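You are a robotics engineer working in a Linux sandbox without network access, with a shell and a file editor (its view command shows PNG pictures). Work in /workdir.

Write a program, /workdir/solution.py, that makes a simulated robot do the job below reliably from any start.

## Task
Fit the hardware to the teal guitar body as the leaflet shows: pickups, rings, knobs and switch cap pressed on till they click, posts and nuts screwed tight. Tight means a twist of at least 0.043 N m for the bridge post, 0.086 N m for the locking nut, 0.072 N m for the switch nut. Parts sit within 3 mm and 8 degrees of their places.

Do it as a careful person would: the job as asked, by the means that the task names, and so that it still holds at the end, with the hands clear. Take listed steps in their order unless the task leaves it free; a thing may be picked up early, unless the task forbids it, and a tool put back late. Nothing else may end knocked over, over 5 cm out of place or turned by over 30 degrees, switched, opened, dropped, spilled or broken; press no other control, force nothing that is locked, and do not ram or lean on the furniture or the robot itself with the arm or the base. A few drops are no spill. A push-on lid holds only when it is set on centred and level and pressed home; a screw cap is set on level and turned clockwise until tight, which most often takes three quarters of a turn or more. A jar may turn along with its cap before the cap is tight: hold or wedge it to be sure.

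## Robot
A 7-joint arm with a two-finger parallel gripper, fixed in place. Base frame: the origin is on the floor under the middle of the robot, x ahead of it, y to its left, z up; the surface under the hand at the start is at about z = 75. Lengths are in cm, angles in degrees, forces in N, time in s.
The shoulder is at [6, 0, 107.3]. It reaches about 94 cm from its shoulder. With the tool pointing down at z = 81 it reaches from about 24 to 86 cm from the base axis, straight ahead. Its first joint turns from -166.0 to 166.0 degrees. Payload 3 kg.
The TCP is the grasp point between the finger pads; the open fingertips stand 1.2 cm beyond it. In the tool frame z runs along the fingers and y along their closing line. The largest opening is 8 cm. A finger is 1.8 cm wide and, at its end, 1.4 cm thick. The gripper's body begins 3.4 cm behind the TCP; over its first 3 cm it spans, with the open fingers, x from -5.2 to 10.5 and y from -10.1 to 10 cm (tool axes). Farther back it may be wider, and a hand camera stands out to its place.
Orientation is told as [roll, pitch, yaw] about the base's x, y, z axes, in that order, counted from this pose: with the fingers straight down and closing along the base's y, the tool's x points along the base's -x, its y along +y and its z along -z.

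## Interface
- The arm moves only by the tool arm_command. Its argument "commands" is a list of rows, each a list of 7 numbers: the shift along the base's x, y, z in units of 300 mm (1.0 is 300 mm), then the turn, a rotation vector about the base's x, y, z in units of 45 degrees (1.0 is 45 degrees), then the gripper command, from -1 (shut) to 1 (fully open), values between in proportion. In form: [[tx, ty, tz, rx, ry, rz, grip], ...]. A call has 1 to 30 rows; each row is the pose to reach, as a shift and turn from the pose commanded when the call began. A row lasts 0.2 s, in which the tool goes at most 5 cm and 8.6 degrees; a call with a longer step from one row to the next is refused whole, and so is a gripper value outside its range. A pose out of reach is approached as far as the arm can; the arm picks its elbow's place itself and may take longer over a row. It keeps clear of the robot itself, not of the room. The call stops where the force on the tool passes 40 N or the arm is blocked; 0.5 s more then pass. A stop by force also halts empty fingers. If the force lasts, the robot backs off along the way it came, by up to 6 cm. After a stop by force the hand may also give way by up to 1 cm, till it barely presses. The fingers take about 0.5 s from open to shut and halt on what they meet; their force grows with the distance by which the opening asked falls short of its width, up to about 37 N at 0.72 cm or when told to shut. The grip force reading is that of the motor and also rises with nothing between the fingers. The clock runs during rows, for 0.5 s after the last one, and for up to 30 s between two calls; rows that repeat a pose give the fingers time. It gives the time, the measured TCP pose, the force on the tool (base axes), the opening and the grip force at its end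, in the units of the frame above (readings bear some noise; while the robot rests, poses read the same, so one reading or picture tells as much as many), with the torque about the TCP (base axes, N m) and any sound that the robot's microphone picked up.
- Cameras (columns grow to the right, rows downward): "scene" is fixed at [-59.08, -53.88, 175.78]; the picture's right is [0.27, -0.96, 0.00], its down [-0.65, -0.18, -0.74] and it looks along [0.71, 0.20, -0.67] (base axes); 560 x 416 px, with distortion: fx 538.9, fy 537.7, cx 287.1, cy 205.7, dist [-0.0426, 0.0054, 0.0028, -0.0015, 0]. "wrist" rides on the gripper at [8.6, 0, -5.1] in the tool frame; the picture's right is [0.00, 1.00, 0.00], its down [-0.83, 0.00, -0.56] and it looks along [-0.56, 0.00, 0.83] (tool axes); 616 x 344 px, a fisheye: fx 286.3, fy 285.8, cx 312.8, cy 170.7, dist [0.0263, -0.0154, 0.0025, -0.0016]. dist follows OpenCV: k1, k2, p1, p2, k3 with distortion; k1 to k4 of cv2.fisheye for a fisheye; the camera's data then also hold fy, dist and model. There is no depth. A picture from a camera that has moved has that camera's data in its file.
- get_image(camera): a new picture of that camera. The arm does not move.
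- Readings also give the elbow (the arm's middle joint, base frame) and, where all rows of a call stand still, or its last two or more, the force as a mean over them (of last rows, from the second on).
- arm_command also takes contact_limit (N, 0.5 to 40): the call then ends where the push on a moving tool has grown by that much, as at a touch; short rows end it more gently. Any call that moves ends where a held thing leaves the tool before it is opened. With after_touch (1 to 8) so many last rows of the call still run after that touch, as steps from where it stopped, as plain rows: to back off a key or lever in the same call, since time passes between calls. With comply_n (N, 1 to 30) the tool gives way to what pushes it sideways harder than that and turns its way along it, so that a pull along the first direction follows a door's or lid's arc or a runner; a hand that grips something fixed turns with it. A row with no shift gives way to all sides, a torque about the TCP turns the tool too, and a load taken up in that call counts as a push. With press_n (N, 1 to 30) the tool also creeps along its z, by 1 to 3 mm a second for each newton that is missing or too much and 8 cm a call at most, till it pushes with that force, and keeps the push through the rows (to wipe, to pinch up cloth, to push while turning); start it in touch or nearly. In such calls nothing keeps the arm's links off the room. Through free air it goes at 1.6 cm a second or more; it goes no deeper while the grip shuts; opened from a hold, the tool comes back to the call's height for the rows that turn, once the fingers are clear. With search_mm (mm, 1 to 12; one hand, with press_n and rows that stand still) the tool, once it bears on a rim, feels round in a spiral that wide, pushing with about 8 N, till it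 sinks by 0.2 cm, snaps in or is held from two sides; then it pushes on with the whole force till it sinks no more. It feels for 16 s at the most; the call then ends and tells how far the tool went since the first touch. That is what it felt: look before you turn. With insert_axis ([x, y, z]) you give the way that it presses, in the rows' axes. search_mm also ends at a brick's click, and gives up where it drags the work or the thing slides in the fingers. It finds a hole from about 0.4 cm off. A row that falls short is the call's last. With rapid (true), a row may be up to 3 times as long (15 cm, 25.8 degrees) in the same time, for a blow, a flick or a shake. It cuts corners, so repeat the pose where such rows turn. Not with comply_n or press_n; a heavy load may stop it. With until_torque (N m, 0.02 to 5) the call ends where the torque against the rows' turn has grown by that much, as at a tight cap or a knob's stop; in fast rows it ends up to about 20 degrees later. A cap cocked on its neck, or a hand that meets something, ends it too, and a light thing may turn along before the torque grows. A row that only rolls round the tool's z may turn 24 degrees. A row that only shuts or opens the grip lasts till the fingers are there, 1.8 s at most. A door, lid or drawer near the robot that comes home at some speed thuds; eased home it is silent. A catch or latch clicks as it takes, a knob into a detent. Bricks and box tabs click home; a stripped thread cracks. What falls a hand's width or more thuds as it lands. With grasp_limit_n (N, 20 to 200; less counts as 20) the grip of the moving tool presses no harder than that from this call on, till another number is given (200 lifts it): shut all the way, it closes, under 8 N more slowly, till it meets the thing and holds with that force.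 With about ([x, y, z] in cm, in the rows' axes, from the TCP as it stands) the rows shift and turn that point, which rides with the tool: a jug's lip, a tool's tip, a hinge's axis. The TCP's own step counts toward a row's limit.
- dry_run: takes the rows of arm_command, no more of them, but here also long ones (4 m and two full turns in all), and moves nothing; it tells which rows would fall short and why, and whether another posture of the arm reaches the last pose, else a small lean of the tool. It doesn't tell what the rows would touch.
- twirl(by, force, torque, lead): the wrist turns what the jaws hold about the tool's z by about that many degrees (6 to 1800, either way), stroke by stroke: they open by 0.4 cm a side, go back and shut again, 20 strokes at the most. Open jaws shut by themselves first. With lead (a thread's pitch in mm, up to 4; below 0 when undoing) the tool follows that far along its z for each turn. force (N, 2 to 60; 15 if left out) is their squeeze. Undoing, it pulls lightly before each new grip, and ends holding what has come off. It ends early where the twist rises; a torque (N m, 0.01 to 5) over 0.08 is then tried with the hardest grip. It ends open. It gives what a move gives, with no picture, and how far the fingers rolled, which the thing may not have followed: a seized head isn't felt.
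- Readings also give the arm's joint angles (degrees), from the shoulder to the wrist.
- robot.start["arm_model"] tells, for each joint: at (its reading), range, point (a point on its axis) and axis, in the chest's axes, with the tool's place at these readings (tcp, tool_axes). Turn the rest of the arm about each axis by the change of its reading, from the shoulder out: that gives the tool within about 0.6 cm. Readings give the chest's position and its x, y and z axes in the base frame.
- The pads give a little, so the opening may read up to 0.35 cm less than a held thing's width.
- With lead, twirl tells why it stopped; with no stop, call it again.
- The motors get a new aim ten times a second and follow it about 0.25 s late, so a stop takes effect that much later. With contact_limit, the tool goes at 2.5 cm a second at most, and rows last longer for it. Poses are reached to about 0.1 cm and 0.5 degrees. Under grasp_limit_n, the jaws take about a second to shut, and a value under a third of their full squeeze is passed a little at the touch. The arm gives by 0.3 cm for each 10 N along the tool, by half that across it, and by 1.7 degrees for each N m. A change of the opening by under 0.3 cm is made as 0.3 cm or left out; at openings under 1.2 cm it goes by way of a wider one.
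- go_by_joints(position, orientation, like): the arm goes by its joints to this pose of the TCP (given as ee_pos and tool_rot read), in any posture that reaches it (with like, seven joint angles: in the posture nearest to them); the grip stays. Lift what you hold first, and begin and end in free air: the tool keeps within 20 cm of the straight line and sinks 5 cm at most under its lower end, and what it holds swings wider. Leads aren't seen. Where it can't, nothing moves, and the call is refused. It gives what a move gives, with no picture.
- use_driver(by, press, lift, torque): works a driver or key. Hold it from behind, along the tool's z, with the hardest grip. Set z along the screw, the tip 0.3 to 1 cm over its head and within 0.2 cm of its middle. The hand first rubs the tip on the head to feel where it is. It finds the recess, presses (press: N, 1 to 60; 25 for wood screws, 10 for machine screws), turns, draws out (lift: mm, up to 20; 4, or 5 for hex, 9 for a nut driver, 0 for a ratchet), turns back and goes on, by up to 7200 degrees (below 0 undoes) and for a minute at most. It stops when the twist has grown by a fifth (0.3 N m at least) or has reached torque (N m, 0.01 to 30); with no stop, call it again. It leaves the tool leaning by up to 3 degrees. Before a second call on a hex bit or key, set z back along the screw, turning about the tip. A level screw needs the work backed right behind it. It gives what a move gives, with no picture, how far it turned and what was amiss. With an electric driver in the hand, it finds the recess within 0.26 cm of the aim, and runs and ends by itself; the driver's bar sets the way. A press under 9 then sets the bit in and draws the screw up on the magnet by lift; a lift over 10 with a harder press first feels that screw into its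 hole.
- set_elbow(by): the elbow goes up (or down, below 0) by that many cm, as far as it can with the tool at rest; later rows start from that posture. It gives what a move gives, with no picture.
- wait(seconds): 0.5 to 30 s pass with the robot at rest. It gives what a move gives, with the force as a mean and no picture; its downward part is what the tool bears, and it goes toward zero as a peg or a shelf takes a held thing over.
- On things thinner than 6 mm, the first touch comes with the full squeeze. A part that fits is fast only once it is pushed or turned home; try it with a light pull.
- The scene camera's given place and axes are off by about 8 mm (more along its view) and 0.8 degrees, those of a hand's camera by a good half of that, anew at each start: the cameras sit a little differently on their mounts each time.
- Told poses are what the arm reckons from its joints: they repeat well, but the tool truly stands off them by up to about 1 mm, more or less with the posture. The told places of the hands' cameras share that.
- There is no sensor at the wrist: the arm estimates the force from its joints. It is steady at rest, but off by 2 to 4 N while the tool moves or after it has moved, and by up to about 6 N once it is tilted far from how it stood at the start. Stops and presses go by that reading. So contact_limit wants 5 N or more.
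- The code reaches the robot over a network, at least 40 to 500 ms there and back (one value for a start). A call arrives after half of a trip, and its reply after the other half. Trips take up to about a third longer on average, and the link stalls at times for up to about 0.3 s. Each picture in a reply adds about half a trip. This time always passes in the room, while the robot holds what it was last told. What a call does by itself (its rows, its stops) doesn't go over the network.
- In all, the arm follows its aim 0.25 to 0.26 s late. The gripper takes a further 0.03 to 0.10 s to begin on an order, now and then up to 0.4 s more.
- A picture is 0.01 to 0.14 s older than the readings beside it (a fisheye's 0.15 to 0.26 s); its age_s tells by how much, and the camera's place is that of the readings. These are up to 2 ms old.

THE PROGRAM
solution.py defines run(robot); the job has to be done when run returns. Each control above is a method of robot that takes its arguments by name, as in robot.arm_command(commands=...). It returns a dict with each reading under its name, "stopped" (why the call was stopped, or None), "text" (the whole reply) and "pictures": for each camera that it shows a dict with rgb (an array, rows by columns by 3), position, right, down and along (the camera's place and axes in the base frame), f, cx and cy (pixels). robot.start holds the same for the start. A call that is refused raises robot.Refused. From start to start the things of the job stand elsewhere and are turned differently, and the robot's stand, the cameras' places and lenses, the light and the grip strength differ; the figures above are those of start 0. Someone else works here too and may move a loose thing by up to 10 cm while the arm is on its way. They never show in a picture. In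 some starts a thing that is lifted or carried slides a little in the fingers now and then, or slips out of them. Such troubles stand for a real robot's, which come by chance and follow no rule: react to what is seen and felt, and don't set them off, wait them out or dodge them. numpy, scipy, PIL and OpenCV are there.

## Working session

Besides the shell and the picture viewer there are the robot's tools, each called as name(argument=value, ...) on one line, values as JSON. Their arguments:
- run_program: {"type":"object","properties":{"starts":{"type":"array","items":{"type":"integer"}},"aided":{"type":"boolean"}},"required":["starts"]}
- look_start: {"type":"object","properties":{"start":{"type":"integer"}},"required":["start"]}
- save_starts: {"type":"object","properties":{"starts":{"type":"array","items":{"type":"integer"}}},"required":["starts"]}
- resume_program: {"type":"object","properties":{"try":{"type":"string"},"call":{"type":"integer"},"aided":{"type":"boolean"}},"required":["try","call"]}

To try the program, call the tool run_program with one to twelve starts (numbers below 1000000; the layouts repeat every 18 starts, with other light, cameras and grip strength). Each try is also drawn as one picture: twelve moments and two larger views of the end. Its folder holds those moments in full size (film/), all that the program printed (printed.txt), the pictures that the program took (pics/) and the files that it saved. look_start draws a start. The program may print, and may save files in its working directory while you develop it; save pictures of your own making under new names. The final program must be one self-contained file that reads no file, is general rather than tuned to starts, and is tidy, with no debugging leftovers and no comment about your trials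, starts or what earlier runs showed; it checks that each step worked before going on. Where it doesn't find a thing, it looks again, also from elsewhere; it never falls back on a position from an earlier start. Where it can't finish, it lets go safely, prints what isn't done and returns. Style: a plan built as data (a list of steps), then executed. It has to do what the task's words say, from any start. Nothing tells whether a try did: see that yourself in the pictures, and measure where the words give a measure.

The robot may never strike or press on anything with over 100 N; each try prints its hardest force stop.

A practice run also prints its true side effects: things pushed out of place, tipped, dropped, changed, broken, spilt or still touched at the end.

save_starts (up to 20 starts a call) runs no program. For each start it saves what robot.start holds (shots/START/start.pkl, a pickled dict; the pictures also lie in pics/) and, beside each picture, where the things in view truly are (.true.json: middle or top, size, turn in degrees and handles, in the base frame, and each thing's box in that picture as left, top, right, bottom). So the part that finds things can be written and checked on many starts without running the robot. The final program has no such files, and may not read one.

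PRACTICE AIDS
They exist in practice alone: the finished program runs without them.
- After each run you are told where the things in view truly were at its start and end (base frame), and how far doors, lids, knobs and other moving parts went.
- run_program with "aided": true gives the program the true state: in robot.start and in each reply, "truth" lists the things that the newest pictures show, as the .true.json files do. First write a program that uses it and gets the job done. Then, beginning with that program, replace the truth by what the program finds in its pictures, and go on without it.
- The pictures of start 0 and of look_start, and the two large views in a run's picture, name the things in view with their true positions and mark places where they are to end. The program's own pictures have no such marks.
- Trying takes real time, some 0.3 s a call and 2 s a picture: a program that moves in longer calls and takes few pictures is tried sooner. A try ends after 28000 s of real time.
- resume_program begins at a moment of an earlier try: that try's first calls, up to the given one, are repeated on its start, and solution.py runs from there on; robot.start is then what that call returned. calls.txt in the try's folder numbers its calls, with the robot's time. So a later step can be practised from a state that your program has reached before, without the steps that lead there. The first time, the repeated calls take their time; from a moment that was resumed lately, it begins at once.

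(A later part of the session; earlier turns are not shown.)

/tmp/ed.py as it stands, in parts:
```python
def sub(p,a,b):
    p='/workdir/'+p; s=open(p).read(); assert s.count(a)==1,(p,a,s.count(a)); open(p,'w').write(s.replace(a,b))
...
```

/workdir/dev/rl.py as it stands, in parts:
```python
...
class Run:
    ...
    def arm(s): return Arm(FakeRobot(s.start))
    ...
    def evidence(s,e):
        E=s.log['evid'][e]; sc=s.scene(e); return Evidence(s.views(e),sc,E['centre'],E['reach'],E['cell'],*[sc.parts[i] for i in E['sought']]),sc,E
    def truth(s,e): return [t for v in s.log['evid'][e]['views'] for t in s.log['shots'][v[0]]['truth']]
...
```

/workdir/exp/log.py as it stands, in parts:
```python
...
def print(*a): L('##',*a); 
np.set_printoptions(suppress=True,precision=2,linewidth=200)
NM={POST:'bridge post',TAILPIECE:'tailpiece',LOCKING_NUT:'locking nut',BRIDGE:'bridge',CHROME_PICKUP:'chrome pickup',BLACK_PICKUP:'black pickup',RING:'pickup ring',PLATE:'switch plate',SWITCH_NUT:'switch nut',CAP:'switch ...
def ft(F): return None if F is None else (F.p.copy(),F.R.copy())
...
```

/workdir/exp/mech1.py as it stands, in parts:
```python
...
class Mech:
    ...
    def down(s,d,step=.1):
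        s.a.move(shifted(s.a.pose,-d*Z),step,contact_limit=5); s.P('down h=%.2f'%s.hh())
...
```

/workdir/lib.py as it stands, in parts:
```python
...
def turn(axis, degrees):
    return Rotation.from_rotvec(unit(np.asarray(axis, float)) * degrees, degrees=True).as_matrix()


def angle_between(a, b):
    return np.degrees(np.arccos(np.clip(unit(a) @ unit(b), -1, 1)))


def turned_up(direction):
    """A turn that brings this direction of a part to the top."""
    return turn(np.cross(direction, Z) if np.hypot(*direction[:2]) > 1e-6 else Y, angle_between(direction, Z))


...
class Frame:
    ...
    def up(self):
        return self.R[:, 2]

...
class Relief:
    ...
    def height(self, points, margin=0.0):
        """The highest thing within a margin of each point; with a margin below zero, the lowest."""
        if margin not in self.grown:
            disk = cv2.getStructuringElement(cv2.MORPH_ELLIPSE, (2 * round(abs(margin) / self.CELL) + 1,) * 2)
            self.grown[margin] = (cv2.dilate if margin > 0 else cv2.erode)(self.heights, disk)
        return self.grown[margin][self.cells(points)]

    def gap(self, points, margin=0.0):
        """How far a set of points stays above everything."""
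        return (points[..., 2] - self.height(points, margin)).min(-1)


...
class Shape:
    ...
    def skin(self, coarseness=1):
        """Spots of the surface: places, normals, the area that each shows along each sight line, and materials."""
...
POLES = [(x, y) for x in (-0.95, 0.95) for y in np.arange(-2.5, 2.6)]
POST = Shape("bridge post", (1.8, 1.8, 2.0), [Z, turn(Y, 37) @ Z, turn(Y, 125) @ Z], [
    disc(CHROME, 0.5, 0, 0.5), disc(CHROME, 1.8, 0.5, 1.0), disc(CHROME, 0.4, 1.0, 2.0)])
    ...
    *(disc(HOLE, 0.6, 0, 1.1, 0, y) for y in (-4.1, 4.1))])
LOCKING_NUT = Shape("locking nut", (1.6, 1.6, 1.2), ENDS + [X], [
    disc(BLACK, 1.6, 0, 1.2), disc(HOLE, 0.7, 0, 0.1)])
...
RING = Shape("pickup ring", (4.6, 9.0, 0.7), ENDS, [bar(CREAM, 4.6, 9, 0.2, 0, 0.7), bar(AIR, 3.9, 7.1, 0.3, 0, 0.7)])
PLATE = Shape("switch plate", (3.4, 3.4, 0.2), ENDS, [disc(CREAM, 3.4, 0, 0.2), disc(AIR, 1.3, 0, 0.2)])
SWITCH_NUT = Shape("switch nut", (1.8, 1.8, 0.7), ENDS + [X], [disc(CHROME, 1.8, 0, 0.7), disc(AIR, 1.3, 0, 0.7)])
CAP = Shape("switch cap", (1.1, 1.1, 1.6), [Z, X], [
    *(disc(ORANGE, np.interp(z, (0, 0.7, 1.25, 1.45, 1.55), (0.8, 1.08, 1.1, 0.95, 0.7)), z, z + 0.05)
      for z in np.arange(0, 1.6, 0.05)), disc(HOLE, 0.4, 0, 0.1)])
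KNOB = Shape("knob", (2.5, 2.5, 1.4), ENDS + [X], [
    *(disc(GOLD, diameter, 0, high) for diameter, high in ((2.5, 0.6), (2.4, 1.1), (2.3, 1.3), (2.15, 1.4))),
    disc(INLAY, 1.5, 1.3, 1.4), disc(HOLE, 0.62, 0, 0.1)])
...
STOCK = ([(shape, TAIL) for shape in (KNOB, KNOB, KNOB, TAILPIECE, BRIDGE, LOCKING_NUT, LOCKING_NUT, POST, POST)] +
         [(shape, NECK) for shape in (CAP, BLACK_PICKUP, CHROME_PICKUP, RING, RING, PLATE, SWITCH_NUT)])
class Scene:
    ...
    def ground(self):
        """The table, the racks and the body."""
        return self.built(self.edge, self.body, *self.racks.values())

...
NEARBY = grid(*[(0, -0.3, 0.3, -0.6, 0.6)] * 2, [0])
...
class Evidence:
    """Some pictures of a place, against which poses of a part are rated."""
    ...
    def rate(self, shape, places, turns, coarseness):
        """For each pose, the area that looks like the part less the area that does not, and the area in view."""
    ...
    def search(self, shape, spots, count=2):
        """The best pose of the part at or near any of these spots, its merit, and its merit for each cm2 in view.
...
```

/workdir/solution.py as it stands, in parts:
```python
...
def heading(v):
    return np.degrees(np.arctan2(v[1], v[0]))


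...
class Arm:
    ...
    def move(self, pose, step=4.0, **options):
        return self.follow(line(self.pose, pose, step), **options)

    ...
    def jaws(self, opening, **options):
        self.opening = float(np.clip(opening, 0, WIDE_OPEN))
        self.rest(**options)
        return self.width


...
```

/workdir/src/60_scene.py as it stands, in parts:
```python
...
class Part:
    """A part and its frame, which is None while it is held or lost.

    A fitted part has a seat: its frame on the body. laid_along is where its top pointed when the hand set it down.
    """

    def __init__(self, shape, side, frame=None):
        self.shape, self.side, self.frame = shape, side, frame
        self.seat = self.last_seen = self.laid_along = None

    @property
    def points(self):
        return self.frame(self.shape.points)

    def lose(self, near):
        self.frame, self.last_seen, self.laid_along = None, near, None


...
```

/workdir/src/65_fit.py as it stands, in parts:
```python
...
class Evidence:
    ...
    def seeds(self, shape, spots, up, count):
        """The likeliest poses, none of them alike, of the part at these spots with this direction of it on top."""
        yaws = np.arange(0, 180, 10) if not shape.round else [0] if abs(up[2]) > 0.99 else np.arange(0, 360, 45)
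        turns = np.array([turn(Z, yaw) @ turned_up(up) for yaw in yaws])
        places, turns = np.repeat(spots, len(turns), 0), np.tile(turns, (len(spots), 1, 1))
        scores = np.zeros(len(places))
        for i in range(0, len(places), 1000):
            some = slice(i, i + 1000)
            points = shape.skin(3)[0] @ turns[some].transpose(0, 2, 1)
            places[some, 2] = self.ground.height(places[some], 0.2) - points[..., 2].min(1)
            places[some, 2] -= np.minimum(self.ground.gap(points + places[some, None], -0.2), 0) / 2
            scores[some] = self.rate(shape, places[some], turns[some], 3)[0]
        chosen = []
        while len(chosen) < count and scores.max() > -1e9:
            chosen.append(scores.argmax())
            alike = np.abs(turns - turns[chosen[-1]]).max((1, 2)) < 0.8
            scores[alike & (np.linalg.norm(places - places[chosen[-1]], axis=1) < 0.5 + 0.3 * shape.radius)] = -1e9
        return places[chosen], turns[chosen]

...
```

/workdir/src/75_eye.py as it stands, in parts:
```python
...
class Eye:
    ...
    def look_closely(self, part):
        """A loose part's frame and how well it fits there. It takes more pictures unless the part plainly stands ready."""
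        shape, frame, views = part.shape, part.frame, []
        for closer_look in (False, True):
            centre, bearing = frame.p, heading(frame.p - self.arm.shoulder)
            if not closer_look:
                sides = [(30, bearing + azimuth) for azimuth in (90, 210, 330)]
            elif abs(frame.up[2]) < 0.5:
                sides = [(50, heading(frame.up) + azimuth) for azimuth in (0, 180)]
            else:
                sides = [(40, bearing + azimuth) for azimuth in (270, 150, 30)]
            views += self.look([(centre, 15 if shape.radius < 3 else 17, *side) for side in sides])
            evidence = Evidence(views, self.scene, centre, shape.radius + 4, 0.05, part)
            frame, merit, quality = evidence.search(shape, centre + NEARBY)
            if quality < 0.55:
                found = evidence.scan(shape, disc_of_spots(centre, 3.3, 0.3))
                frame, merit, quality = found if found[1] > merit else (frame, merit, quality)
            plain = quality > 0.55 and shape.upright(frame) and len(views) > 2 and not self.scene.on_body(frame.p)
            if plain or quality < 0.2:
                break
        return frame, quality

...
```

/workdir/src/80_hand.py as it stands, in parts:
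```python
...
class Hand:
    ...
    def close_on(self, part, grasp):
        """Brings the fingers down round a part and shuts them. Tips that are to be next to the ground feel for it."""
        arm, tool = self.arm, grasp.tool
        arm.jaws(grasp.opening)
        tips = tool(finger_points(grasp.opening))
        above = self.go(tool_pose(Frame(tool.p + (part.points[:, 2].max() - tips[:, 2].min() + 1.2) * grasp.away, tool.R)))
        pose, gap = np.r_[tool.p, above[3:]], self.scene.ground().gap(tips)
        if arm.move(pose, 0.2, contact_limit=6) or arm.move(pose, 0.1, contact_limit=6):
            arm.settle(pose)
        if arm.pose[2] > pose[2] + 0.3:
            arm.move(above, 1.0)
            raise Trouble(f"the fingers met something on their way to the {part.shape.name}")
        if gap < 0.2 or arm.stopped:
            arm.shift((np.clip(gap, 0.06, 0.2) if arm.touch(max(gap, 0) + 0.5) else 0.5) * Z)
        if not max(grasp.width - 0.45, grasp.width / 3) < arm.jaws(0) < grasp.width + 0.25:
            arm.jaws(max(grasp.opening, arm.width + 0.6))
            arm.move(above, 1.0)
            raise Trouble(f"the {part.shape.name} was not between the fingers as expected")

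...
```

View /workdir/pics/m1018.png

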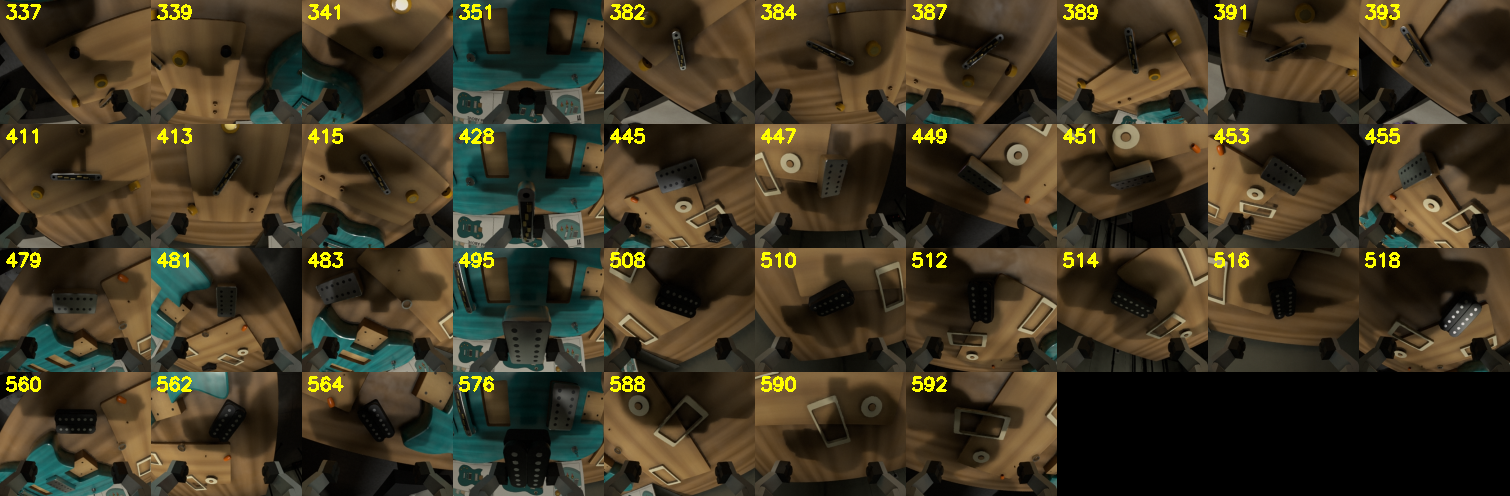

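```bash
cd /workdir; ls runs | cut -c1-3 | uniq -c | tail -8; ls runs/028_start58 runs/029_start64; df -h . | tail -1
cat > dev/bench_seed.py <<'E'
from rl import *
import lib
def seeds2(self, shape, spots, up, count):
    if not shape.round or abs(up[2])>0.99: return OLD(self,shape,spots,up,count)
    out=[]
    for yaw in range(0,360,30):
        turns=np.tile(turn(Z,yaw)@turned_up(up),(len(spots),1,1)); places=spots.copy()
        points = shape.skin(3)[0] @ turns.transpose(0, 2, 1)
        places[:, 2] = self.ground.height(places, 0.2) - points[..., 2].min(1)
        places[:, 2] -= np.minimum(self.ground.gap(points + places[:, None], -0.2), 0) / 2
        i=self.rate(shape,places,turns,3)[0].argmax(); out.append((places[i],turns[i]))
    return map(np.array,zip(*out))
OLD=Evidence.seeds
NM={POST:'bridge post',LOCKING_NUT:'locking nut',PLATE:'switch plate',SWITCH_NUT:'switch nut',CAP:'switch cap',KNOB:'control knob'}
runs=sorted(glob.glob('/workdir/runs/02[89]_*')+glob.glob('/workdir/runs/031_*'))[int(sys.argv[1])::2]
for d in runs:
    run,start=d.split('/')[-1].split('_start'); r=Run(int(run),int(start))
    for e,E in enumerate(r.log['evid']):
        if E['cell']!=0.05: continue
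        shape=STOCK[E['sought'][0]][0]
        if shape not in (POST,LOCKING_NUT,SWITCH_NUT,CAP,KNOB): continue
        T=[t for t in r.truth(e) if t['name']==NM[shape] and np.linalg.norm(t['centre']-E['centre'])<3]
        if not T or T[-1]['tilt']<5: continue
        ev,sc,_=r.evidence(e); res=[]
        for f in (OLD,seeds2):
            Evidence.seeds=lambda *a,f=f: tuple(f(*a)); t0=time.process_time()
            F,m,q=ev.search(shape,E['centre']+NEARBY); res.append((F,m,q,time.process_time()-t0))
        print(run,start,e,shape.name.replace(' ','_'),len(E['views']),'true %d'%T[-1]['tilt'],'| old %.0f m %.1f | new %.0f m %.1f | ang %.0f dm %.2f t %.1f %.1f'%(angle_between(res[0][0].up,Z),res[0][1],angle_between(res[1][0].up,Z),res[1][1],angle_between(res[0][0].up,res[1][0].up),res[1][1]/res[0][1]-1,res[0][3],res[1][3]),flush=True)
E
cd dev; export OMP_NUM_THREADS=1; (timeout 560 python3 bench_seed.py 0 > /tmp/bs0.txt 2>&1 & timeout 560 python3 bench_seed.py 1 > /tmp/bs1.txt 2>&1; wait); cat /tmp/bs?.txt | wc -l; cat /tmp/bs?.txt | awk '$19>20' | head -70
```

```text
      1 024
      1 025
      1 026
     12 027
     12 028
     12 029
     12 030
      2 031
runs/028_start58:
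calls.txt
film
film.png
log.pkl
log.txt
pics
printed.txt
solution.py

runs/029_start64:
calls.txt
film
film.png
log.pkl
log.txt
pics
printed.txt
solution.py
/dev/vda        252G  6.0G   76G   8% /
251
028 36 19 switch_nut 3 true 180 | old 0 m 8.4 | new 0 m 8.4 | ang 0 dm 0.00 t 0.4 0.6
028 36 20 switch_cap 3 true 90 | old 90 m 8.1 | new 90 m 8.1 | ang 1 dm 0.00 t 0.4 0.4
028 36 21 switch_cap 5 true 90 | old 90 m 12.6 | new 90 m 12.6 | ang 1 dm 0.00 t 0.4 0.7
028 36 25 knob 3 true 180 | old 180 m 22.1 | new 180 m 22.0 | ang 0 dm -0.01 t 0.6 0.8
028 36 26 knob 6 true 180 | old 180 m 41.2 | new 180 m 41.3 | ang 0 dm 0.00 t 0.6 1.1
028 36 27 knob 3 true 90 | old 90 m 13.9 | new 90 m 13.9 | ang 0 dm -0.00 t 0.5 0.8
028 36 28 knob 5 true 90 | old 90 m 24.5 | new 90 m 24.4 | ang 1 dm -0.00 t 0.7 1.2
028 54 22 switch_nut 3 true 180 | old 0 m 9.4 | new 0 m 9.3 | ang 0 dm -0.01 t 0.3 0.7
028 54 23 switch_cap 3 true 90 | old 90 m 8.5 | new 90 m 8.5 | ang 1 dm -0.00 t 0.3 0.5
028 54 24 switch_cap 5 true 90 | old 90 m 13.3 | new 90 m 13.3 | ang 0 dm 0.00 t 0.4 0.7
028 56 3 bridge_post 3 true 125 | old 125 m 6.7 | new 125 m 6.8 | ang 0 dm 0.01 t 0.4 1.1
028 56 4 bridge_post 6 true 125 | old 125 m 12.6 | new 125 m 12.7 | ang 0 dm 0.00 t 0.6 1.8
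028 56 5 bridge_post 3 true 125 | old 125 m 6.4 | new 125 m 6.3 | ang 0 dm -0.01 t 0.3 0.8
028 56 6 bridge_post 6 true 125 | old 125 m 12.4 | new 125 m 12.5 | ang 0 dm 0.01 t 0.5 1.1
028 56 7 bridge_post 3 true 37 | old 37 m 7.9 | new 37 m 8.0 | ang 0 dm 0.01 t 0.3 0.8
028 56 8 bridge_post 6 true 37 | old 37 m 15.5 | new 37 m 15.6 | ang 3 dm 0.00 t 0.5 1.1
028 56 28 switch_cap 3 true 90 | old 90 m 8.7 | new 90 m 8.7 | ang 0 dm 0.01 t 0.3 0.5
028 56 29 switch_cap 5 true 90 | old 90 m 12.8 | new 90 m 12.9 | ang 0 dm 0.00 t 0.3 0.6
028 56 30 switch_cap 3 true 90 | old 90 m 8.2 | new 90 m 8.2 | ang 2 dm -0.00 t 0.2 0.5
028 56 31 switch_cap 5 true 90 | old 90 m 12.0 | new 90 m 12.0 | ang 1 dm 0.00 t 0.4 0.6
028 56 37 knob 3 true 42 | old 38 m 18.6 | new 38 m 18.5 | ang 1 dm -0.00 t 0.5 1.3
028 56 38 knob 6 true 42 | old 38 m 32.9 | new 39 m 32.9 | ang 1 dm -0.00 t 0.7 1.9
028 58 8 locking_nut 3 true 180 | old 180 m 10.5 | new 180 m 10.5 | ang 0 dm -0.01 t 0.4 0.5
028 58 9 locking_nut 6 true 180 | old 180 m 21.0 | new 180 m 20.8 | ang 0 dm -0.01 t 0.4 0.8
028 58 12 locking_nut 3 true 180 | old 180 m 11.8 | new 180 m 11.8 | ang 0 dm 0.00 t 0.3 0.5
028 58 13 locking_nut 5 true 180 | old 180 m 18.6 | new 180 m 18.6 | ang 0 dm 0.00 t 0.4 0.7
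028 58 14 locking_nut 3 true 90 | old 90 m 7.5 | new 90 m 7.5 | ang 0 dm 0.00 t 0.3 0.6
028 58 15 locking_nut 5 true 90 | old 90 m 13.6 | new 90 m 13.6 | ang 0 dm -0.00 t 0.4 0.8
028 58 23 switch_nut 3 true 180 | old 0 m 8.9 | new 0 m 9.1 | ang 0 dm 0.01 t 0.3 0.6
028 58 24 switch_cap 3 true 90 | old 90 m 6.9 | new 90 m 6.9 | ang 1 dm 0.00 t 0.3 0.9
028 58 25 switch_cap 5 true 90 | old 90 m 11.3 | new 90 m 11.3 | ang 0 dm 0.00 t 0.5 1.1
028 58 26 switch_cap 3 true 90 | old 90 m 7.9 | new 90 m 8.0 | ang 0 dm 0.00 t 0.3 0.5
028 58 27 switch_cap 5 true 90 | old 90 m 12.3 | new 90 m 12.4 | ang 0 dm 0.01 t 0.4 0.6
028 58 30 knob 3 true 90 | old 90 m 16.1 | new 90 m 16.1 | ang 1 dm 0.00 t 0.6 1.5
028 58 31 knob 5 true 90 | old 90 m 25.7 | new 90 m 25.7 | ang 0 dm -0.00 t 0.8 2.0
028 60 21 switch_cap 3 true 90 | old 90 m 8.6 | new 90 m 8.7 | ang 0 dm 0.01 t 0.3 0.9
028 60 22 switch_cap 5 true 90 | old 90 m 13.1 | new 90 m 13.1 | ang 0 dm 0.00 t 0.5 1.1
028 60 26 knob 3 true 44 | old 40 m 17.9 | new 41 m 18.0 | ang 2 dm 0.01 t 0.5 1.4
028 60 27 knob 6 true 44 | old 40 m 32.2 | new 40 m 32.6 | ang 0 dm 0.01 t 0.8 2.1
028 68 12 bridge_post 3 true 36 | old 37 m 7.9 | new 37 m 7.9 | ang 0 dm -0.00 t 0.3 0.7
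028 68 13 bridge_post 6 true 36 | old 37 m 14.0 | new 37 m 14.1 | ang 0 dm 0.01 t 0.5 1.1
028 68 15 bridge_post 3 true 37 | old 37 m 8.3 | new 37 m 8.4 | ang 0 dm 0.00 t 0.3 1.0
028 68 16 bridge_post 6 true 37 | old 37 m 15.6 | new 37 m 15.7 | ang 0 dm 0.01 t 0.5 1.7
028 68 33 switch_cap 3 true 90 | old 90 m 7.9 | new 90 m 7.9 | ang 0 dm 0.01 t 0.3 0.5
028 68 34 switch_cap 5 true 90 | old 90 m 12.3 | new 90 m 12.4 | ang 0 dm 0.01 t 0.4 0.7
028 68 40 knob 3 true 43 | old 40 m 12.8 | new 39 m 12.8 | ang 1 dm 0.00 t 0.5 1.4
028 68 41 knob 6 true 43 | old 39 m 23.2 | new 40 m 23.2 | ang 1 dm -0.00 t 0.7 2.0
029 64 28 switch_cap 3 true 90 | old 90 m 8.0 | new 90 m 8.1 | ang 1 dm 0.01 t 0.3 0.9
029 64 29 switch_cap 5 true 90 | old 90 m 12.2 | new 90 m 12.4 | ang 1 dm 0.01 t 0.5 1.2
029 64 32 knob 3 true 90 | old 90 m 12.2 | new 90 m 12.2 | ang 0 dm 0.00 t 0.6 1.5
029 64 33 knob 5 true 90 | old 90 m 21.0 | new 90 m 20.9 | ang 0 dm -0.00 t 0.9 1.9
029 64 34 knob 3 true 90 | old 90 m 14.7 | new 90 m 14.7 | ang 4 dm -0.00 t 0.5 0.8
029 64 35 knob 5 true 90 | old 90 m 25.8 | new 90 m 26.0 | ang 0 dm 0.01 t 0.6 1.1
029 64 36 knob 3 true 180 | old 180 m 24.6 | new 180 m 24.4 | ang 0 dm -0.01 t 0.4 0.7
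029 64 37 knob 6 true 180 | old 180 m 42.4 | new 180 m 42.3 | ang 0 dm -0.00 t 0.6 1.2
029 64 38 knob 3 true 90 | old 90 m 15.2 | new 90 m 15.3 | ang 0 dm 0.00 t 0.5 0.9
029 64 39 knob 5 true 90 | old 90 m 26.1 | new 90 m 26.2 | ang 0 dm 0.01 t 0.6 1.1
029 64 41 knob 3 true 38 | old 36 m 15.8 | new 37 m 16.1 | ang 1 dm 0.01 t 0.5 1.4
029 64 42 knob 6 true 38 | old 35 m 30.6 | new 35 m 30.9 | ang 1 dm 0.01 t 0.8 2.1
029 66 3 bridge_post 3 true 125 | old 37 m 5.6 | new 125 m 6.3 | ang 135 dm 0.12 t 0.3 0.7
029 66 4 bridge_post 6 true 125 | old 125 m 12.7 | new 125 m 12.7 | ang 1 dm 0.00 t 0.5 1.1
029 66 5 bridge_post 3 true 125 | old 125 m 6.1 | new 125 m 6.2 | ang 1 dm 0.01 t 0.3 0.8
029 66 6 bridge_post 6 true 125 | old 125 m 13.8 | new 125 m 13.8 | ang 0 dm -0.00 t 0.4 1.1
029 66 7 bridge_post 3 true 36 | old 37 m 7.5 | new 37 m 7.7 | ang 3 dm 0.02 t 0.3 0.8
029 66 8 bridge_post 6 true 36 | old 37 m 14.8 | new 37 m 14.9 | ang 2 dm 0.01 t 0.4 1.1
029 66 25 switch_cap 3 true 90 | old 90 m 7.7 | new 90 m 7.7 | ang 0 dm -0.00 t 0.3 0.5
029 66 26 switch_cap 5 true 90 | old 90 m 12.0 | new 90 m 11.9 | ang 1 dm -0.00 t 0.4 0.7
029 66 29 knob 3 true 39 | old 38 m 15.3 | new 37 m 15.3 | ang 2 dm 0.00 t 0.5 1.5
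029 66 30 knob 6 true 39 | old 36 m 30.2 | new 36 m 30.3 | ang 1 dm 0.00 t 0.8 2.1
029 69 3 bridge_post 3 true 125 | old 37 m 5.0 | new 125 m 5.6 | ang 162 dm 0.12 t 0.3 0.7
```

```bash
cd /workdir; cat /tmp/bs?.txt | awk '$20>15'; tail -n1 /tmp/bs?.txt
```

```text
029 66 3 bridge_post 3 true 125 | old 37 m 5.6 | new 125 m 6.3 | ang 135 dm 0.12 t 0.3 0.7
029 69 3 bridge_post 3 true 125 | old 37 m 5.0 | new 125 m 5.6 | ang 162 dm 0.12 t 0.3 0.7
029 69 5 bridge_post 3 true 125 | old 37 m 5.8 | new 125 m 6.1 | ang 156 dm 0.06 t 0.3 0.8
029 69 14 locking_nut 3 true 90 | old 90 m 5.5 | new 90 m 6.0 | ang 94 dm 0.09 t 0.3 0.5
029 69 15 locking_nut 5 true 90 | old 90 m 10.5 | new 90 m 10.6 | ang 179 dm 0.01 t 0.4 0.7
029 71 22 switch_cap 3 true 90 | old 90 m 8.2 | new 90 m 8.2 | ang 180 dm 0.00 t 0.3 0.5
029 74 11 bridge_post 3 true 125 | old 0 m 8.1 | new 125 m 8.2 | ang 125 dm 0.02 t 0.3 0.7
029 81 9 locking_nut 3 true 90 | old 90 m 6.9 | new 90 m 7.8 | ang 93 dm 0.12 t 0.3 0.5
029 81 10 locking_nut 5 true 90 | old 90 m 9.9 | new 90 m 12.6 | ang 93 dm 0.27 t 0.5 0.8
029 81 26 switch_nut 5 true 90 | old 90 m 10.8 | new 90 m 10.8 | ang 179 dm 0.00 t 0.6 1.6
029 81 27 switch_nut 3 true 90 | old 90 m 6.2 | new 90 m 5.9 | ang 175 dm -0.05 t 0.4 0.7
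029 81 28 switch_nut 5 true 90 | old 90 m 9.5 | new 90 m 9.3 | ang 176 dm -0.03 t 0.5 0.8
031 1012 10 locking_nut 3 true 90 | old 90 m 6.1 | new 90 m 7.1 | ang 78 dm 0.16 t 0.3 0.5
031 1012 11 locking_nut 5 true 90 | old 0 m 9.0 | new 90 m 11.4 | ang 90 dm 0.27 t 0.4 0.7
031 1012 12 locking_nut 3 true 90 | old 90 m 6.9 | new 90 m 7.6 | ang 86 dm 0.11 t 0.3 0.6
031 1012 13 locking_nut 5 true 90 | old 90 m 9.8 | new 90 m 12.2 | ang 91 dm 0.24 t 0.4 0.7
031 1012 14 locking_nut 3 true 90 | old 90 m 6.4 | new 90 m 7.1 | ang 94 dm 0.10 t 0.3 0.5
031 1012 15 locking_nut 5 true 90 | old 0 m 9.5 | new 90 m 11.9 | ang 90 dm 0.26 t 0.4 0.7
031 1012 50 knob 3 true 90 | old 90 m 15.1 | new 90 m 15.1 | ang 180 dm 0.00 t 0.6 1.6
==> /tmp/bs0.txt <==
031 1012 51 knob 5 true 90 | old 90 m 24.4 | new 90 m 24.4 | ang 3 dm -0.00 t 0.8 1.9

==> /tmp/bs1.txt <==
031 1018 34 knob 5 true 90 | old 90 m 21.0 | new 90 m 21.0 | ang 1 dm 0.00 t 0.8 2.0
```

```bash
cd /tmp; cat ed.py; cd /workdir; grep -l "left the tool" runs/*/log.txt | wc -l; for f in $(grep -l "left the tool" runs/02[5-9]*/log.txt runs/03*/log.txt); do echo "== $f"; grep -v "touch True\|settle\|calibr\|width" $f | grep -B3 -A4 "trouble.*left the tool" | grep -v "^--\|FIT\|trouble\|stock" | cut -c1-135; done | head -150
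```

```text
def sub(p,a,b):
    p='/workdir/'+p; s=open(p).read(); assert s.count(a)==1,(p,a,s.count(a)); open(p,'w').write(s.replace(a,b))
def between(p,a,b,new):
    p='/workdir/'+p; s=open(p).read(); assert s.count(a)==1,(p,a,s.count(a)); i=s.index(a); j=s.index(b,i) if b else len(s); open(p,'w').write(s[:i]+new+s[j:])
18
== runs/027_start36/log.txt
  1391   grasp pitch 0 roll 0 w 1.6 open 3.0 part in tool [0.  0.  0.9]
  1400     #450 contact_limit=6 [-8.41  4.48  2.69] F [ 0. -0.  1.] w 2.96 stopped in row 11: TOUCH was asked; the commanded pose now l
  1405     #454  [-8.24  4.65  2.56] F [-2.  5.  1.] w 0.0 stopped in row 2: the held thing left the tool; the commande 
  1432   close e28 locking nut at [-9.5  2.8  1.9] r35 tilt 0 TRUE tilt 0 err [ 0.2  0.  -0.1] q 0.59
  1432   grasp pitch 0 roll 0 w 1.6 open 3.0 part in tool [0.  0.  0.9]
  1446     #475 contact_limit=7 [-9.55  2.93  2.8 ] F [-2. -1.  1.] w 1.52 stopped in row 3: TOUCH was asked; the commanded pose now li
== runs/027_start38/log.txt
  2204   grasp pitch 52 roll -0 w 1.1 open 2.5 part in tool [-0.41 -0.    1.14]
  2233   set down at [33.6  7.7 -1.4] r59 pitch -28 tilt 10
  2235     #745  [35.06  9.49  4.79] F [-2. -1. -2.] w 0.0 stopped in row 4: the held thing left the tool; the commande 
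  2287   close e33 switch cap at [35.   9.7 -2.5] r59 tilt 90 TRUE tilt 90 err [-0.  -0.1  0. ] q 1.18
  2287   grasp pitch 52 roll -0 w 1.1 open 2.5 part in tool [-0.41  0.    1.14]
== runs/027_start51/log.txt
   969   grasp pitch -28 roll 0 w 1.6 open 3.0 part in tool [-0.05 -0.    1.18]
   994   set down at [-34.7  -6.   -1.4] r52 pitch 52 tilt 100
  1000     #319  [-27.64 -12.79  10.48] F [1. 2. 0.] w 0.0 heard: thud the held thing left the tool; the commanded pose is now the  
  1060   close e16 locking nut at [-24.9 -15.3  -3.6] r58 tilt 180 TRUE tilt 180 err [-0.1 -0.1 -0. ] q 1.14
  1060   grasp pitch 0 roll 0 w 1.6 open 3.0 part in tool [-0.   -0.    0.87]
== runs/027_start52/log.txt
   608   grasp pitch 0 roll 2 w 1.8 open 3.2 part in tool [ 0.   -0.    0.99]
   630   set down at [-32.    5.9  -1.4] r45 pitch -8 tilt 2
   633     #217  [-35.17  -2.98   3.44] F [-2. -0.  1.] w 0.0 the held thing left the tool; the commanded pose is now the  
   689   close e12 tailpiece at [-35.8  -4.1  -1.8] r56 tilt 11 TRUE tilt 9 err [-0.   0.1  0.1] q 0.87
   689   grasp pitch 4 roll 7 w 1.8 open 3.2 part in tool [-0.07  0.    1.  ]
== runs/027_start63/log.txt
   754   close e11 locking nut at [-31.    2.8  -2.6] r45 tilt 0 TRUE tilt 0 err [-0.2 -0.1 -0.1] q 0.87
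   754   grasp pitch 0 roll 0 w 1.6 open 3.0 part in tool [0.  0.  0.9]
   775     #275  [-24.21  -1.07   3.53] F [2. 5. 0.] w 0.0 the held thing left the tool; the commanded pose is now the  
   815   close e13 locking nut at [-26.4   0.   -2.6] r46 tilt 0 TRUE tilt 0 err [-0.2 -0.  -0.1] q 0.76
   815   grasp pitch 0 roll 0 w 1.6 open 3.0 part in tool [0.  0.  0.9]
  1520   close e20 pickup ring at [29.1  5.3 -2.7] r50 tilt 0 TRUE tilt 0 err [-0.2 -0.1  0. ] q 0.81
  1520   grasp pitch 0 roll 0 w 4.6 open 6.0 part in tool [0.  0.  1.1]
  1544     #518  [ 6.05 -3.44  8.88] F [ 0. -1.  0.] w 0.0 the held thing left the tool; the commanded pose is now the  
  1586   close e22 pickup ring at [ 5.5 -3.6  0.4] r46 tilt 0 TRUE tilt 0 err [-0.1 -0.   0.1] q 0.84
  1586   grasp pitch 0 roll -0 w 4.6 open 6.0 part in tool [-2.57  0.    1.12]
  2315   close e35 knob at [-35.4   5.7  -2.3] r45 tilt 0 TRUE tilt 0 err [-0.2 -0.   0.1] q 0.92
  2315   grasp pitch 0 roll 0 w 2.5 open 3.9 part in tool [0.   0.   0.85]
  2338     #824  [-22.47  -2.28   4.67] F [ 0. -1.  0.] w 0.0 the held thing left the tool; the commanded pose is now the  
  2376   close e37 knob at [-24.7  -1.4  -2.3] r46 tilt 0 TRUE tilt 0 err [-0.1 -0.1  0.1] q 0.86
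  2376   grasp pitch 0 roll 0 w 2.5 open 3.9 part in tool [0.   0.   0.85]
== runs/028_start54/log.txt
  1299   close e14 black pickup at [34.1 -3.4 -2. ] r58 tilt 0 TRUE tilt 0 err [-0.   0.1  0.1] q 0.90
  1299   grasp pitch 0 roll 0 w 3.8 open 5.2 part in tool [0.   0.   1.45]
  1316     #417 contact_limit=7 [34.15 -3.45  0.83] F [-0.  2. -3.] w 0.0 stopped in row 8: the held thing left the tool; the commande 
  1356   close e16 black pickup at [34.2 -3.3 -2. ] r58 tilt 0 TRUE tilt 0 err [-0.   0.1  0.1] q 0.89
  1356   grasp pitch 0 roll 0 w 3.8 open 5.2 part in tool [0.   0.   1.45]
== runs/028_start56/log.txt
  1430   close e20 pickup ring at [33.9  0.  -2.7] r66 tilt 0 TRUE tilt 0 err [0.  0.1 0.1] q 0.83
  1430   grasp pitch 0 roll 0 w 4.6 open 6.0 part in tool [0.  0.  1.1]
  1447     #495  [33.89  0.08  1.8 ] F [0. 1. 1.] w 0.0 the held thing left the tool; the commanded pose is now the  
  1481   close e22 pickup ring at [33.8  0.1 -2.7] r66 tilt 0 TRUE tilt 0 err [0.1 0.1 0.1] q 0.86
  1481   grasp pitch 0 roll 0 w 4.6 open 6.0 part in tool [0.  0.  1.1]
== runs/028_start60/log.txt
  1120   close e11 black pickup at [23.1  9.6 -3.2] r52 tilt 0 TRUE tilt 0 err [ 0.  0. -0.] q 0.87
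  1120   grasp pitch 0 roll 0 w 3.8 open 5.2 part in tool [0.   0.   1.45]
  1141     #346 contact_limit=7 [23.06  9.59 -0.16] F [ 2. -1. -0.] w 0.0 stopped in row 8: the held thing left the tool; the commande 
  1175   close e13 black pickup at [23.   9.5 -3.2] r52 tilt 0 TRUE tilt 0 err [ 0. -0. -0.] q 0.83
  1175   grasp pitch 0 roll 0 w 3.8 open 5.2 part in tool [0.   0.   1.45]
  1289   grasp pitch 0 roll 14 w 4.6 open 6.0 part in tool [-0.43 -0.    1.13]
  1309   set down at [34.  -2.9 -1.5] r68 pitch -4 tilt 2
  1312     #443  [40.04 -2.58  3.31] F [ 2. -2. -0.] w 0.0 the held thing left the tool; the commanded pose is now the  
  1348   close e18 pickup ring at [41.  -1.6 -2.7] r71 tilt 0 TRUE tilt 0 err [ 0.1 -0.   0. ] q 0.88
  1348   grasp pitch 0 roll 0 w 4.6 open 6.0 part in tool [0.  0.  1.1]
== runs/029_start64/log.txt
   612   close e8 tailpiece at [-33.8  -1.3  -2.4] r48 tilt 0 TRUE tilt 0 err [0.2 0.1 0.1] q 0.80
   612   grasp pitch 0 roll 0 w 1.8 open 3.2 part in tool [0.   0.   0.95]
   629     #237  [-28.54  -3.77   3.05] F [-1. -1. -0.] w 0.0 the held thing left the tool; the commanded pose is now the  
   665   close e10 tailpiece at [-30.3  -2.8  -2.4] r48 tilt 0 TRUE tilt 0 err [0.1 0.2 0.1] q 0.79
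   665   grasp pitch 0 roll 0 w 1.8 open 2.5 part in tool [0.   0.   0.95]
  1528   grasp pitch 8 roll 16 w 3.8 open 5.2 part in tool [-0.17  0.    1.19]
  1545   set down at [23.7 11.7 -1.8] r46 pitch 16 tilt 1
  1546     #560  [ 43.19 -14.9    4.33] F [-0.  1.  0.] w 0.0 stopped in row 3: the held thing left the tool; the commande 
  1599   close e23 black pickup at [ 41.1 -17.   -1.9] r78 tilt 0 TRUE tilt 0 err [0.1 0.  0.1] q 0.84
  1599   grasp pitch 0 roll 0 w 3.8 open 5.2 part in tool [0.   0.   1.45]
== runs/029_start70/log.txt
  2144   grasp pitch 20 roll -0 w 2.5 open 3.9 part in tool [0.39 0.   0.86]
  2167   set down at [-29.8   3.3  -1.4] r46 pitch -20 tilt 1
  2171     #732  [-29.24   3.36   3.69] F [1. 2. 0.] w 0.0 the held thing left the tool; the commanded pose is now the  
  2208   close e30 knob at [-29.2   0.9  -2.3] r48 tilt 0 TRUE tilt 0 err [0.1 0.  0.2] q 0.85
  2208   grasp pitch 0 roll 0 w 2.5 open 3.9 part in tool [0.   0.   0.85]
== runs/029_start72/log.txt
  2364   close e30 knob at [-33.9  -0.6  -2.3] r45 tilt 0 TRUE tilt 0 err [-0.   0.2  0.1] q 0.91
  2364   grasp pitch 0 roll 0 w 2.5 open 3.9 part in tool [0.   0.   0.85]
  2388     #768  [-8.19 -6.93  7.07] F [-0.  1. -1.] w 0.0 the held thing left the tool; the commanded pose is now the  
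  2418   track [-0.01  0.  ] -0.02 yaw -90 n 82 
  2446   close e33 knob at [-10.8  -7.2   0.7] r44 tilt 0 TRUE tilt 0 err [-0.1  0.2  0. ] q 0.51
== runs/031_start1018/log.txt
  1429   close e19 black pickup at [23.7  8.6 -3.2] r48 tilt 0 TRUE tilt 0 err [ 0.1  0.1 -0. ] q 0.92
  1429   grasp pitch 0 roll 0 w 3.8 open 5.2 part in tool [0.   0.   1.45]
  1442     #499 contact_limit=7 [23.63  8.61 -0.31] F [ 0. -0. -1.] w 0.0 stopped in row 8: the held thing left the tool; the commande 
  1478   close e21 black pickup at [23.7  8.6 -3.2] r48 tilt 0 TRUE tilt 0 err [ 0.2  0.1 -0. ] q 0.91
  1478   grasp pitch 0 roll 0 w 3.8 open 5.2 part in tool [0.   0.   1.45]
```

```bash
cd /tmp; cat > /tmp/e1.py <<'E'
from ed import *
sub('src/65_fit.py','''        """The likeliest poses, none of them alike, of the part at these spots with this direction of it on top."""
        yaws = np.arange(0, 180, 10) if not shape.round else [0] if abs(up[2]) > 0.99 else np.arange(0, 360, 45)
''','''        """The likeliest poses, none of them alike, of the part at these spots with this direction of it on top.

        A round part on its side looks much the same whichever way it points, so it gets a pose for each way.
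        """
        lying = shape.round and abs(up[2]) < 0.99
        yaws = range(0, 360, 30) if lying else [0] if shape.round else range(0, 180, 10)
''')
sub('src/65_fit.py','''        chosen = []
        while len(chosen) < count''','''        chosen = list(scores.reshape(len(spots), -1).argmax(0) * len(yaws) + np.arange(len(yaws))) if lying else []
        while len(chosen) < count''')
sub('src/60_scene.py','''    A fitted part has a seat: its frame on the body. laid_along is where its top pointed when the hand set it down.
''','''    A fitted part has a seat: its frame on the body. laid_along is where its top pointed when the hand set it down.
    misses counts the grasps at it that failed; after each, it is looked at from other sides.
''')
sub('src/60_scene.py','''        self.seat = self.last_seen = self.laid_along = None
''','''        self.seat = self.last_seen = self.laid_along = None
        self.misses = 0
''')
sub('src/75_eye.py','''heading(frame.p - self.arm.shoulder)
            if not closer_look''','''heading(frame.p - self.arm.shoulder) + 45 * part.misses
            if not closer_look''')
sub('src/80_hand.py','''        if arm.pose[2] > pose[2] + 0.3:
            arm.move(above, 1.0)
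''','''        if arm.pose[2] > pose[2] + 0.3:
            part.misses += 1
            arm.move(above, 1.0)
''')
sub('src/80_hand.py','''            arm.jaws(max(grasp.opening, arm.width + 0.6))
''','''            part.misses += 1
            arm.jaws(max(grasp.opening, arm.width + 0.6))
''')
E
python3 e1.py; cd /workdir; ./build.sh; diff final_v1.py solution.py; cd dev; OMP_NUM_THREADS=1 python3 nut1012.py | grep -v "^   "
```

```text
2101 solution.py
840a841
>     misses counts the grasps at it that failed; after each, it is looked at from other sides.
845a847
>         self.misses = 0
1151,1152c1153,1158
<         """The likeliest poses, none of them alike, of the part at these spots with this direction of it on top."""
<         yaws = np.arange(0, 180, 10) if not shape.round else [0] if abs(up[2]) > 0.99 else np.arange(0, 360, 45)
---
>         """The likeliest poses, none of them alike, of the part at these spots with this direction of it on top.
> 
>         A round part on its side looks much the same whichever way it points, so it gets a pose for each way.
>         """
>         lying = shape.round and abs(up[2]) < 0.99
>         yaws = range(0, 360, 30) if lying else [0] if shape.round else range(0, 180, 10)
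1162c1168
<         chosen = []
---
>         chosen = list(scores.reshape(len(spots), -1).argmax(0) * len(yaws) + np.arange(len(yaws))) if lying else []
1667c1673
<             centre, bearing = frame.p, heading(frame.p - self.arm.shoulder)
---
>             centre, bearing = frame.p, heading(frame.p - self.arm.shoulder) + 45 * part.misses
1747a1754
>             part.misses += 1
1752a1760
>             part.misses += 1
351 3 [ 54.64 -26.68  76.57] [ 54.65 -26.76  76.88] up [0.47 0.88 0.  ] head 62 m 7.51 q 0.74 view az [65, -177, -55]
351 5 [ 54.64 -26.68  76.57] [ 54.64 -26.75  76.87] up [0.5  0.87 0.  ] head 60 m 12.57 q 0.89 view az [65, -177, -55, -35, 146]
377 3 [ 54.56 -26.77  76.56] [ 54.53 -26.86  76.86] up [-0.58 -0.82  0.  ] head -125 m 6.96 q 0.69 view az [64, -176, -56]
377 5 [ 54.56 -26.77  76.56] [ 54.53 -26.88  76.86] up [-0.55 -0.83  0.  ] head -123 m 12.03 q 0.85 view az [64, -176, -56, 149, -32]
399 3 [ 54.54 -26.86  76.54] [ 54.45 -26.95  76.82] up [-0.46 -0.89  0.  ] head -117 m 6.88 q 0.68 view az [64, -175, -57]
399 5 [ 54.54 -26.86  76.54] [ 54.46 -26.93  76.84] up [-0.52 -0.86  0.  ] head -121 m 11.97 q 0.85 view az [64, -175, -57, -34, 147]
420 3 [ 54.47 -26.91  76.49] [ 54.41 -27.02  76.85] up [-0.5  -0.87  0.  ] head -120 m 7.52 q 0.74 view az [65, -176, -57]
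420 5 [ 54.47 -26.91  76.49] [ 54.39 -27.03  76.86] up [-0.53 -0.85  0.  ] head -122 m 12.62 q 0.90 view az [65, -176, -57, 148, -33]
445 3 [ 54.34 -27.01  76.51] [ 54.31 -27.15  76.81] up [-0.56 -0.83  0.  ] head -124 m 7.31 q 0.72 view az [64, -176, -57]
445 5 [ 54.34 -27.01  76.51] [ 54.31 -27.14  76.83] up [-0.56 -0.83  0.  ] head -124 m 12.32 q 0.88 view az [64, -176, -57, -36, 146]
469 3 [ 54.24 -27.17  76.52] [ 54.18 -27.26  76.86] up [-0.58 -0.81  0.  ] head -126 m 6.83 q 0.68 view az [64, -176, -56]
469 5 [ 54.24 -27.17  76.52] [ 54.19 -27.26  76.86] up [-0.58 -0.81  0.  ] head -125 m 11.72 q 0.84 view az [64, -176, -56, -37, 145]
494 3 [ 54.72 -26.54  75.49] [ 54.08 -27.35  76.81] up [-0.57 -0.82  0.  ] head -125 m 7.15 q 0.70 view az [65, -172, -64]
494 5 [ 54.72 -26.54  75.49] [ 54.08 -27.37  76.83] up [-0.57 -0.82  0.  ] head -125 m 12.36 q 0.79 view az [65, -172, -64, 57, -125]
520 3 [ 54.5  -26.78  75.31] [ 53.94 -27.53  76.8 ] up [0.62 0.78 0.  ] head 51 m 6.95 q 0.69 view az [65, -172, -62]
520 5 [ 54.5  -26.78  75.31] [ 53.97 -27.53  76.84] up [0.61 0.79 0.  ] head 53 m 12.28 q 0.78 view az [65, -172, -62, 54, -126]
```

View /workdir/runs/030_start1025/film.png

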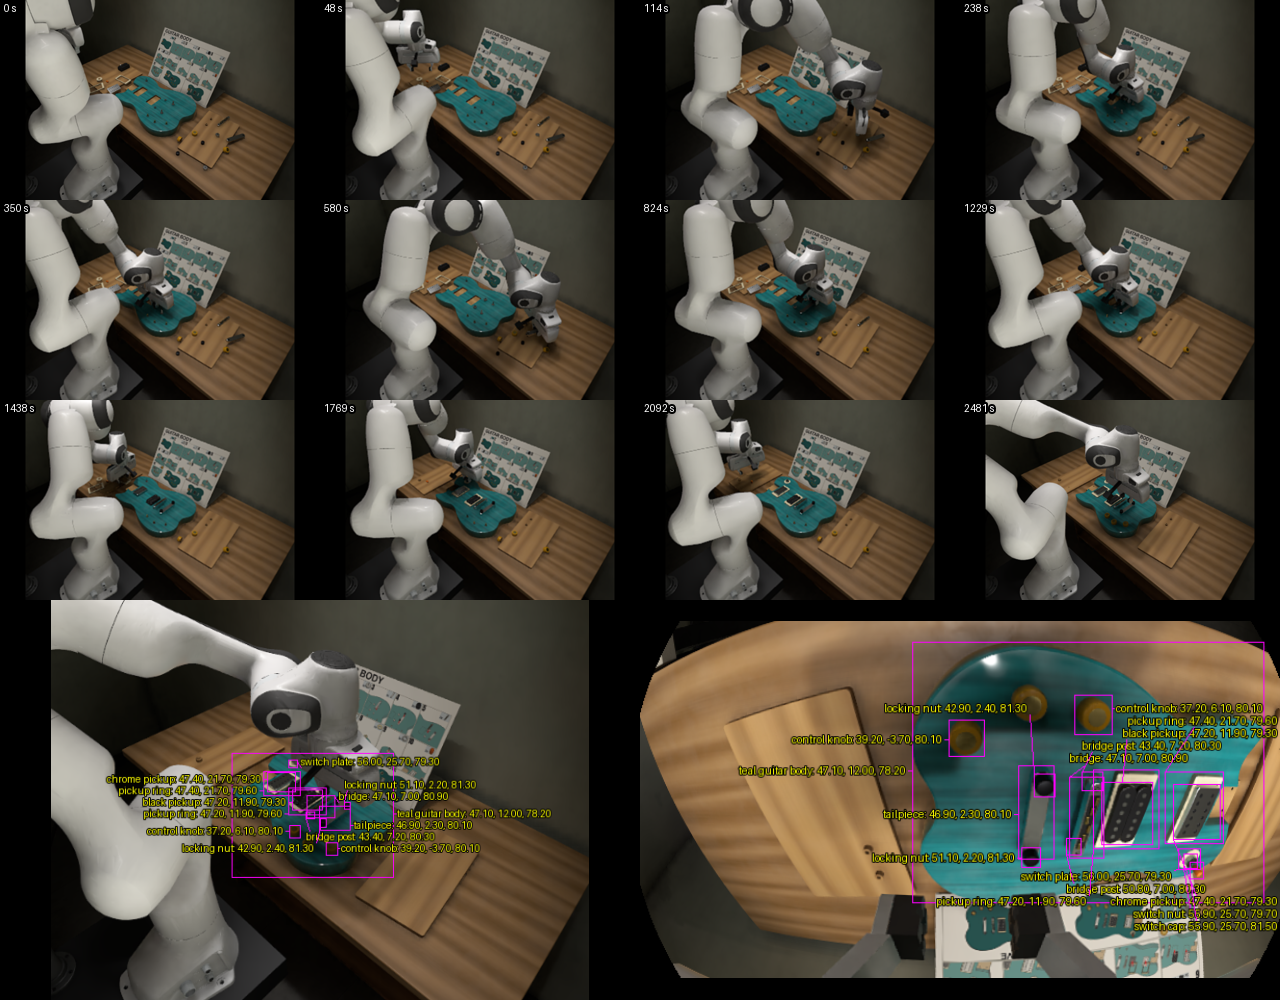

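```bash
cd /workdir; cp solution.py final_v2.py; python3 -c "import ast;ast.parse(open('solution.py').read())"; grep -n "LOG\|pickle\|open(" solution.py
```

```text
(no output)
```

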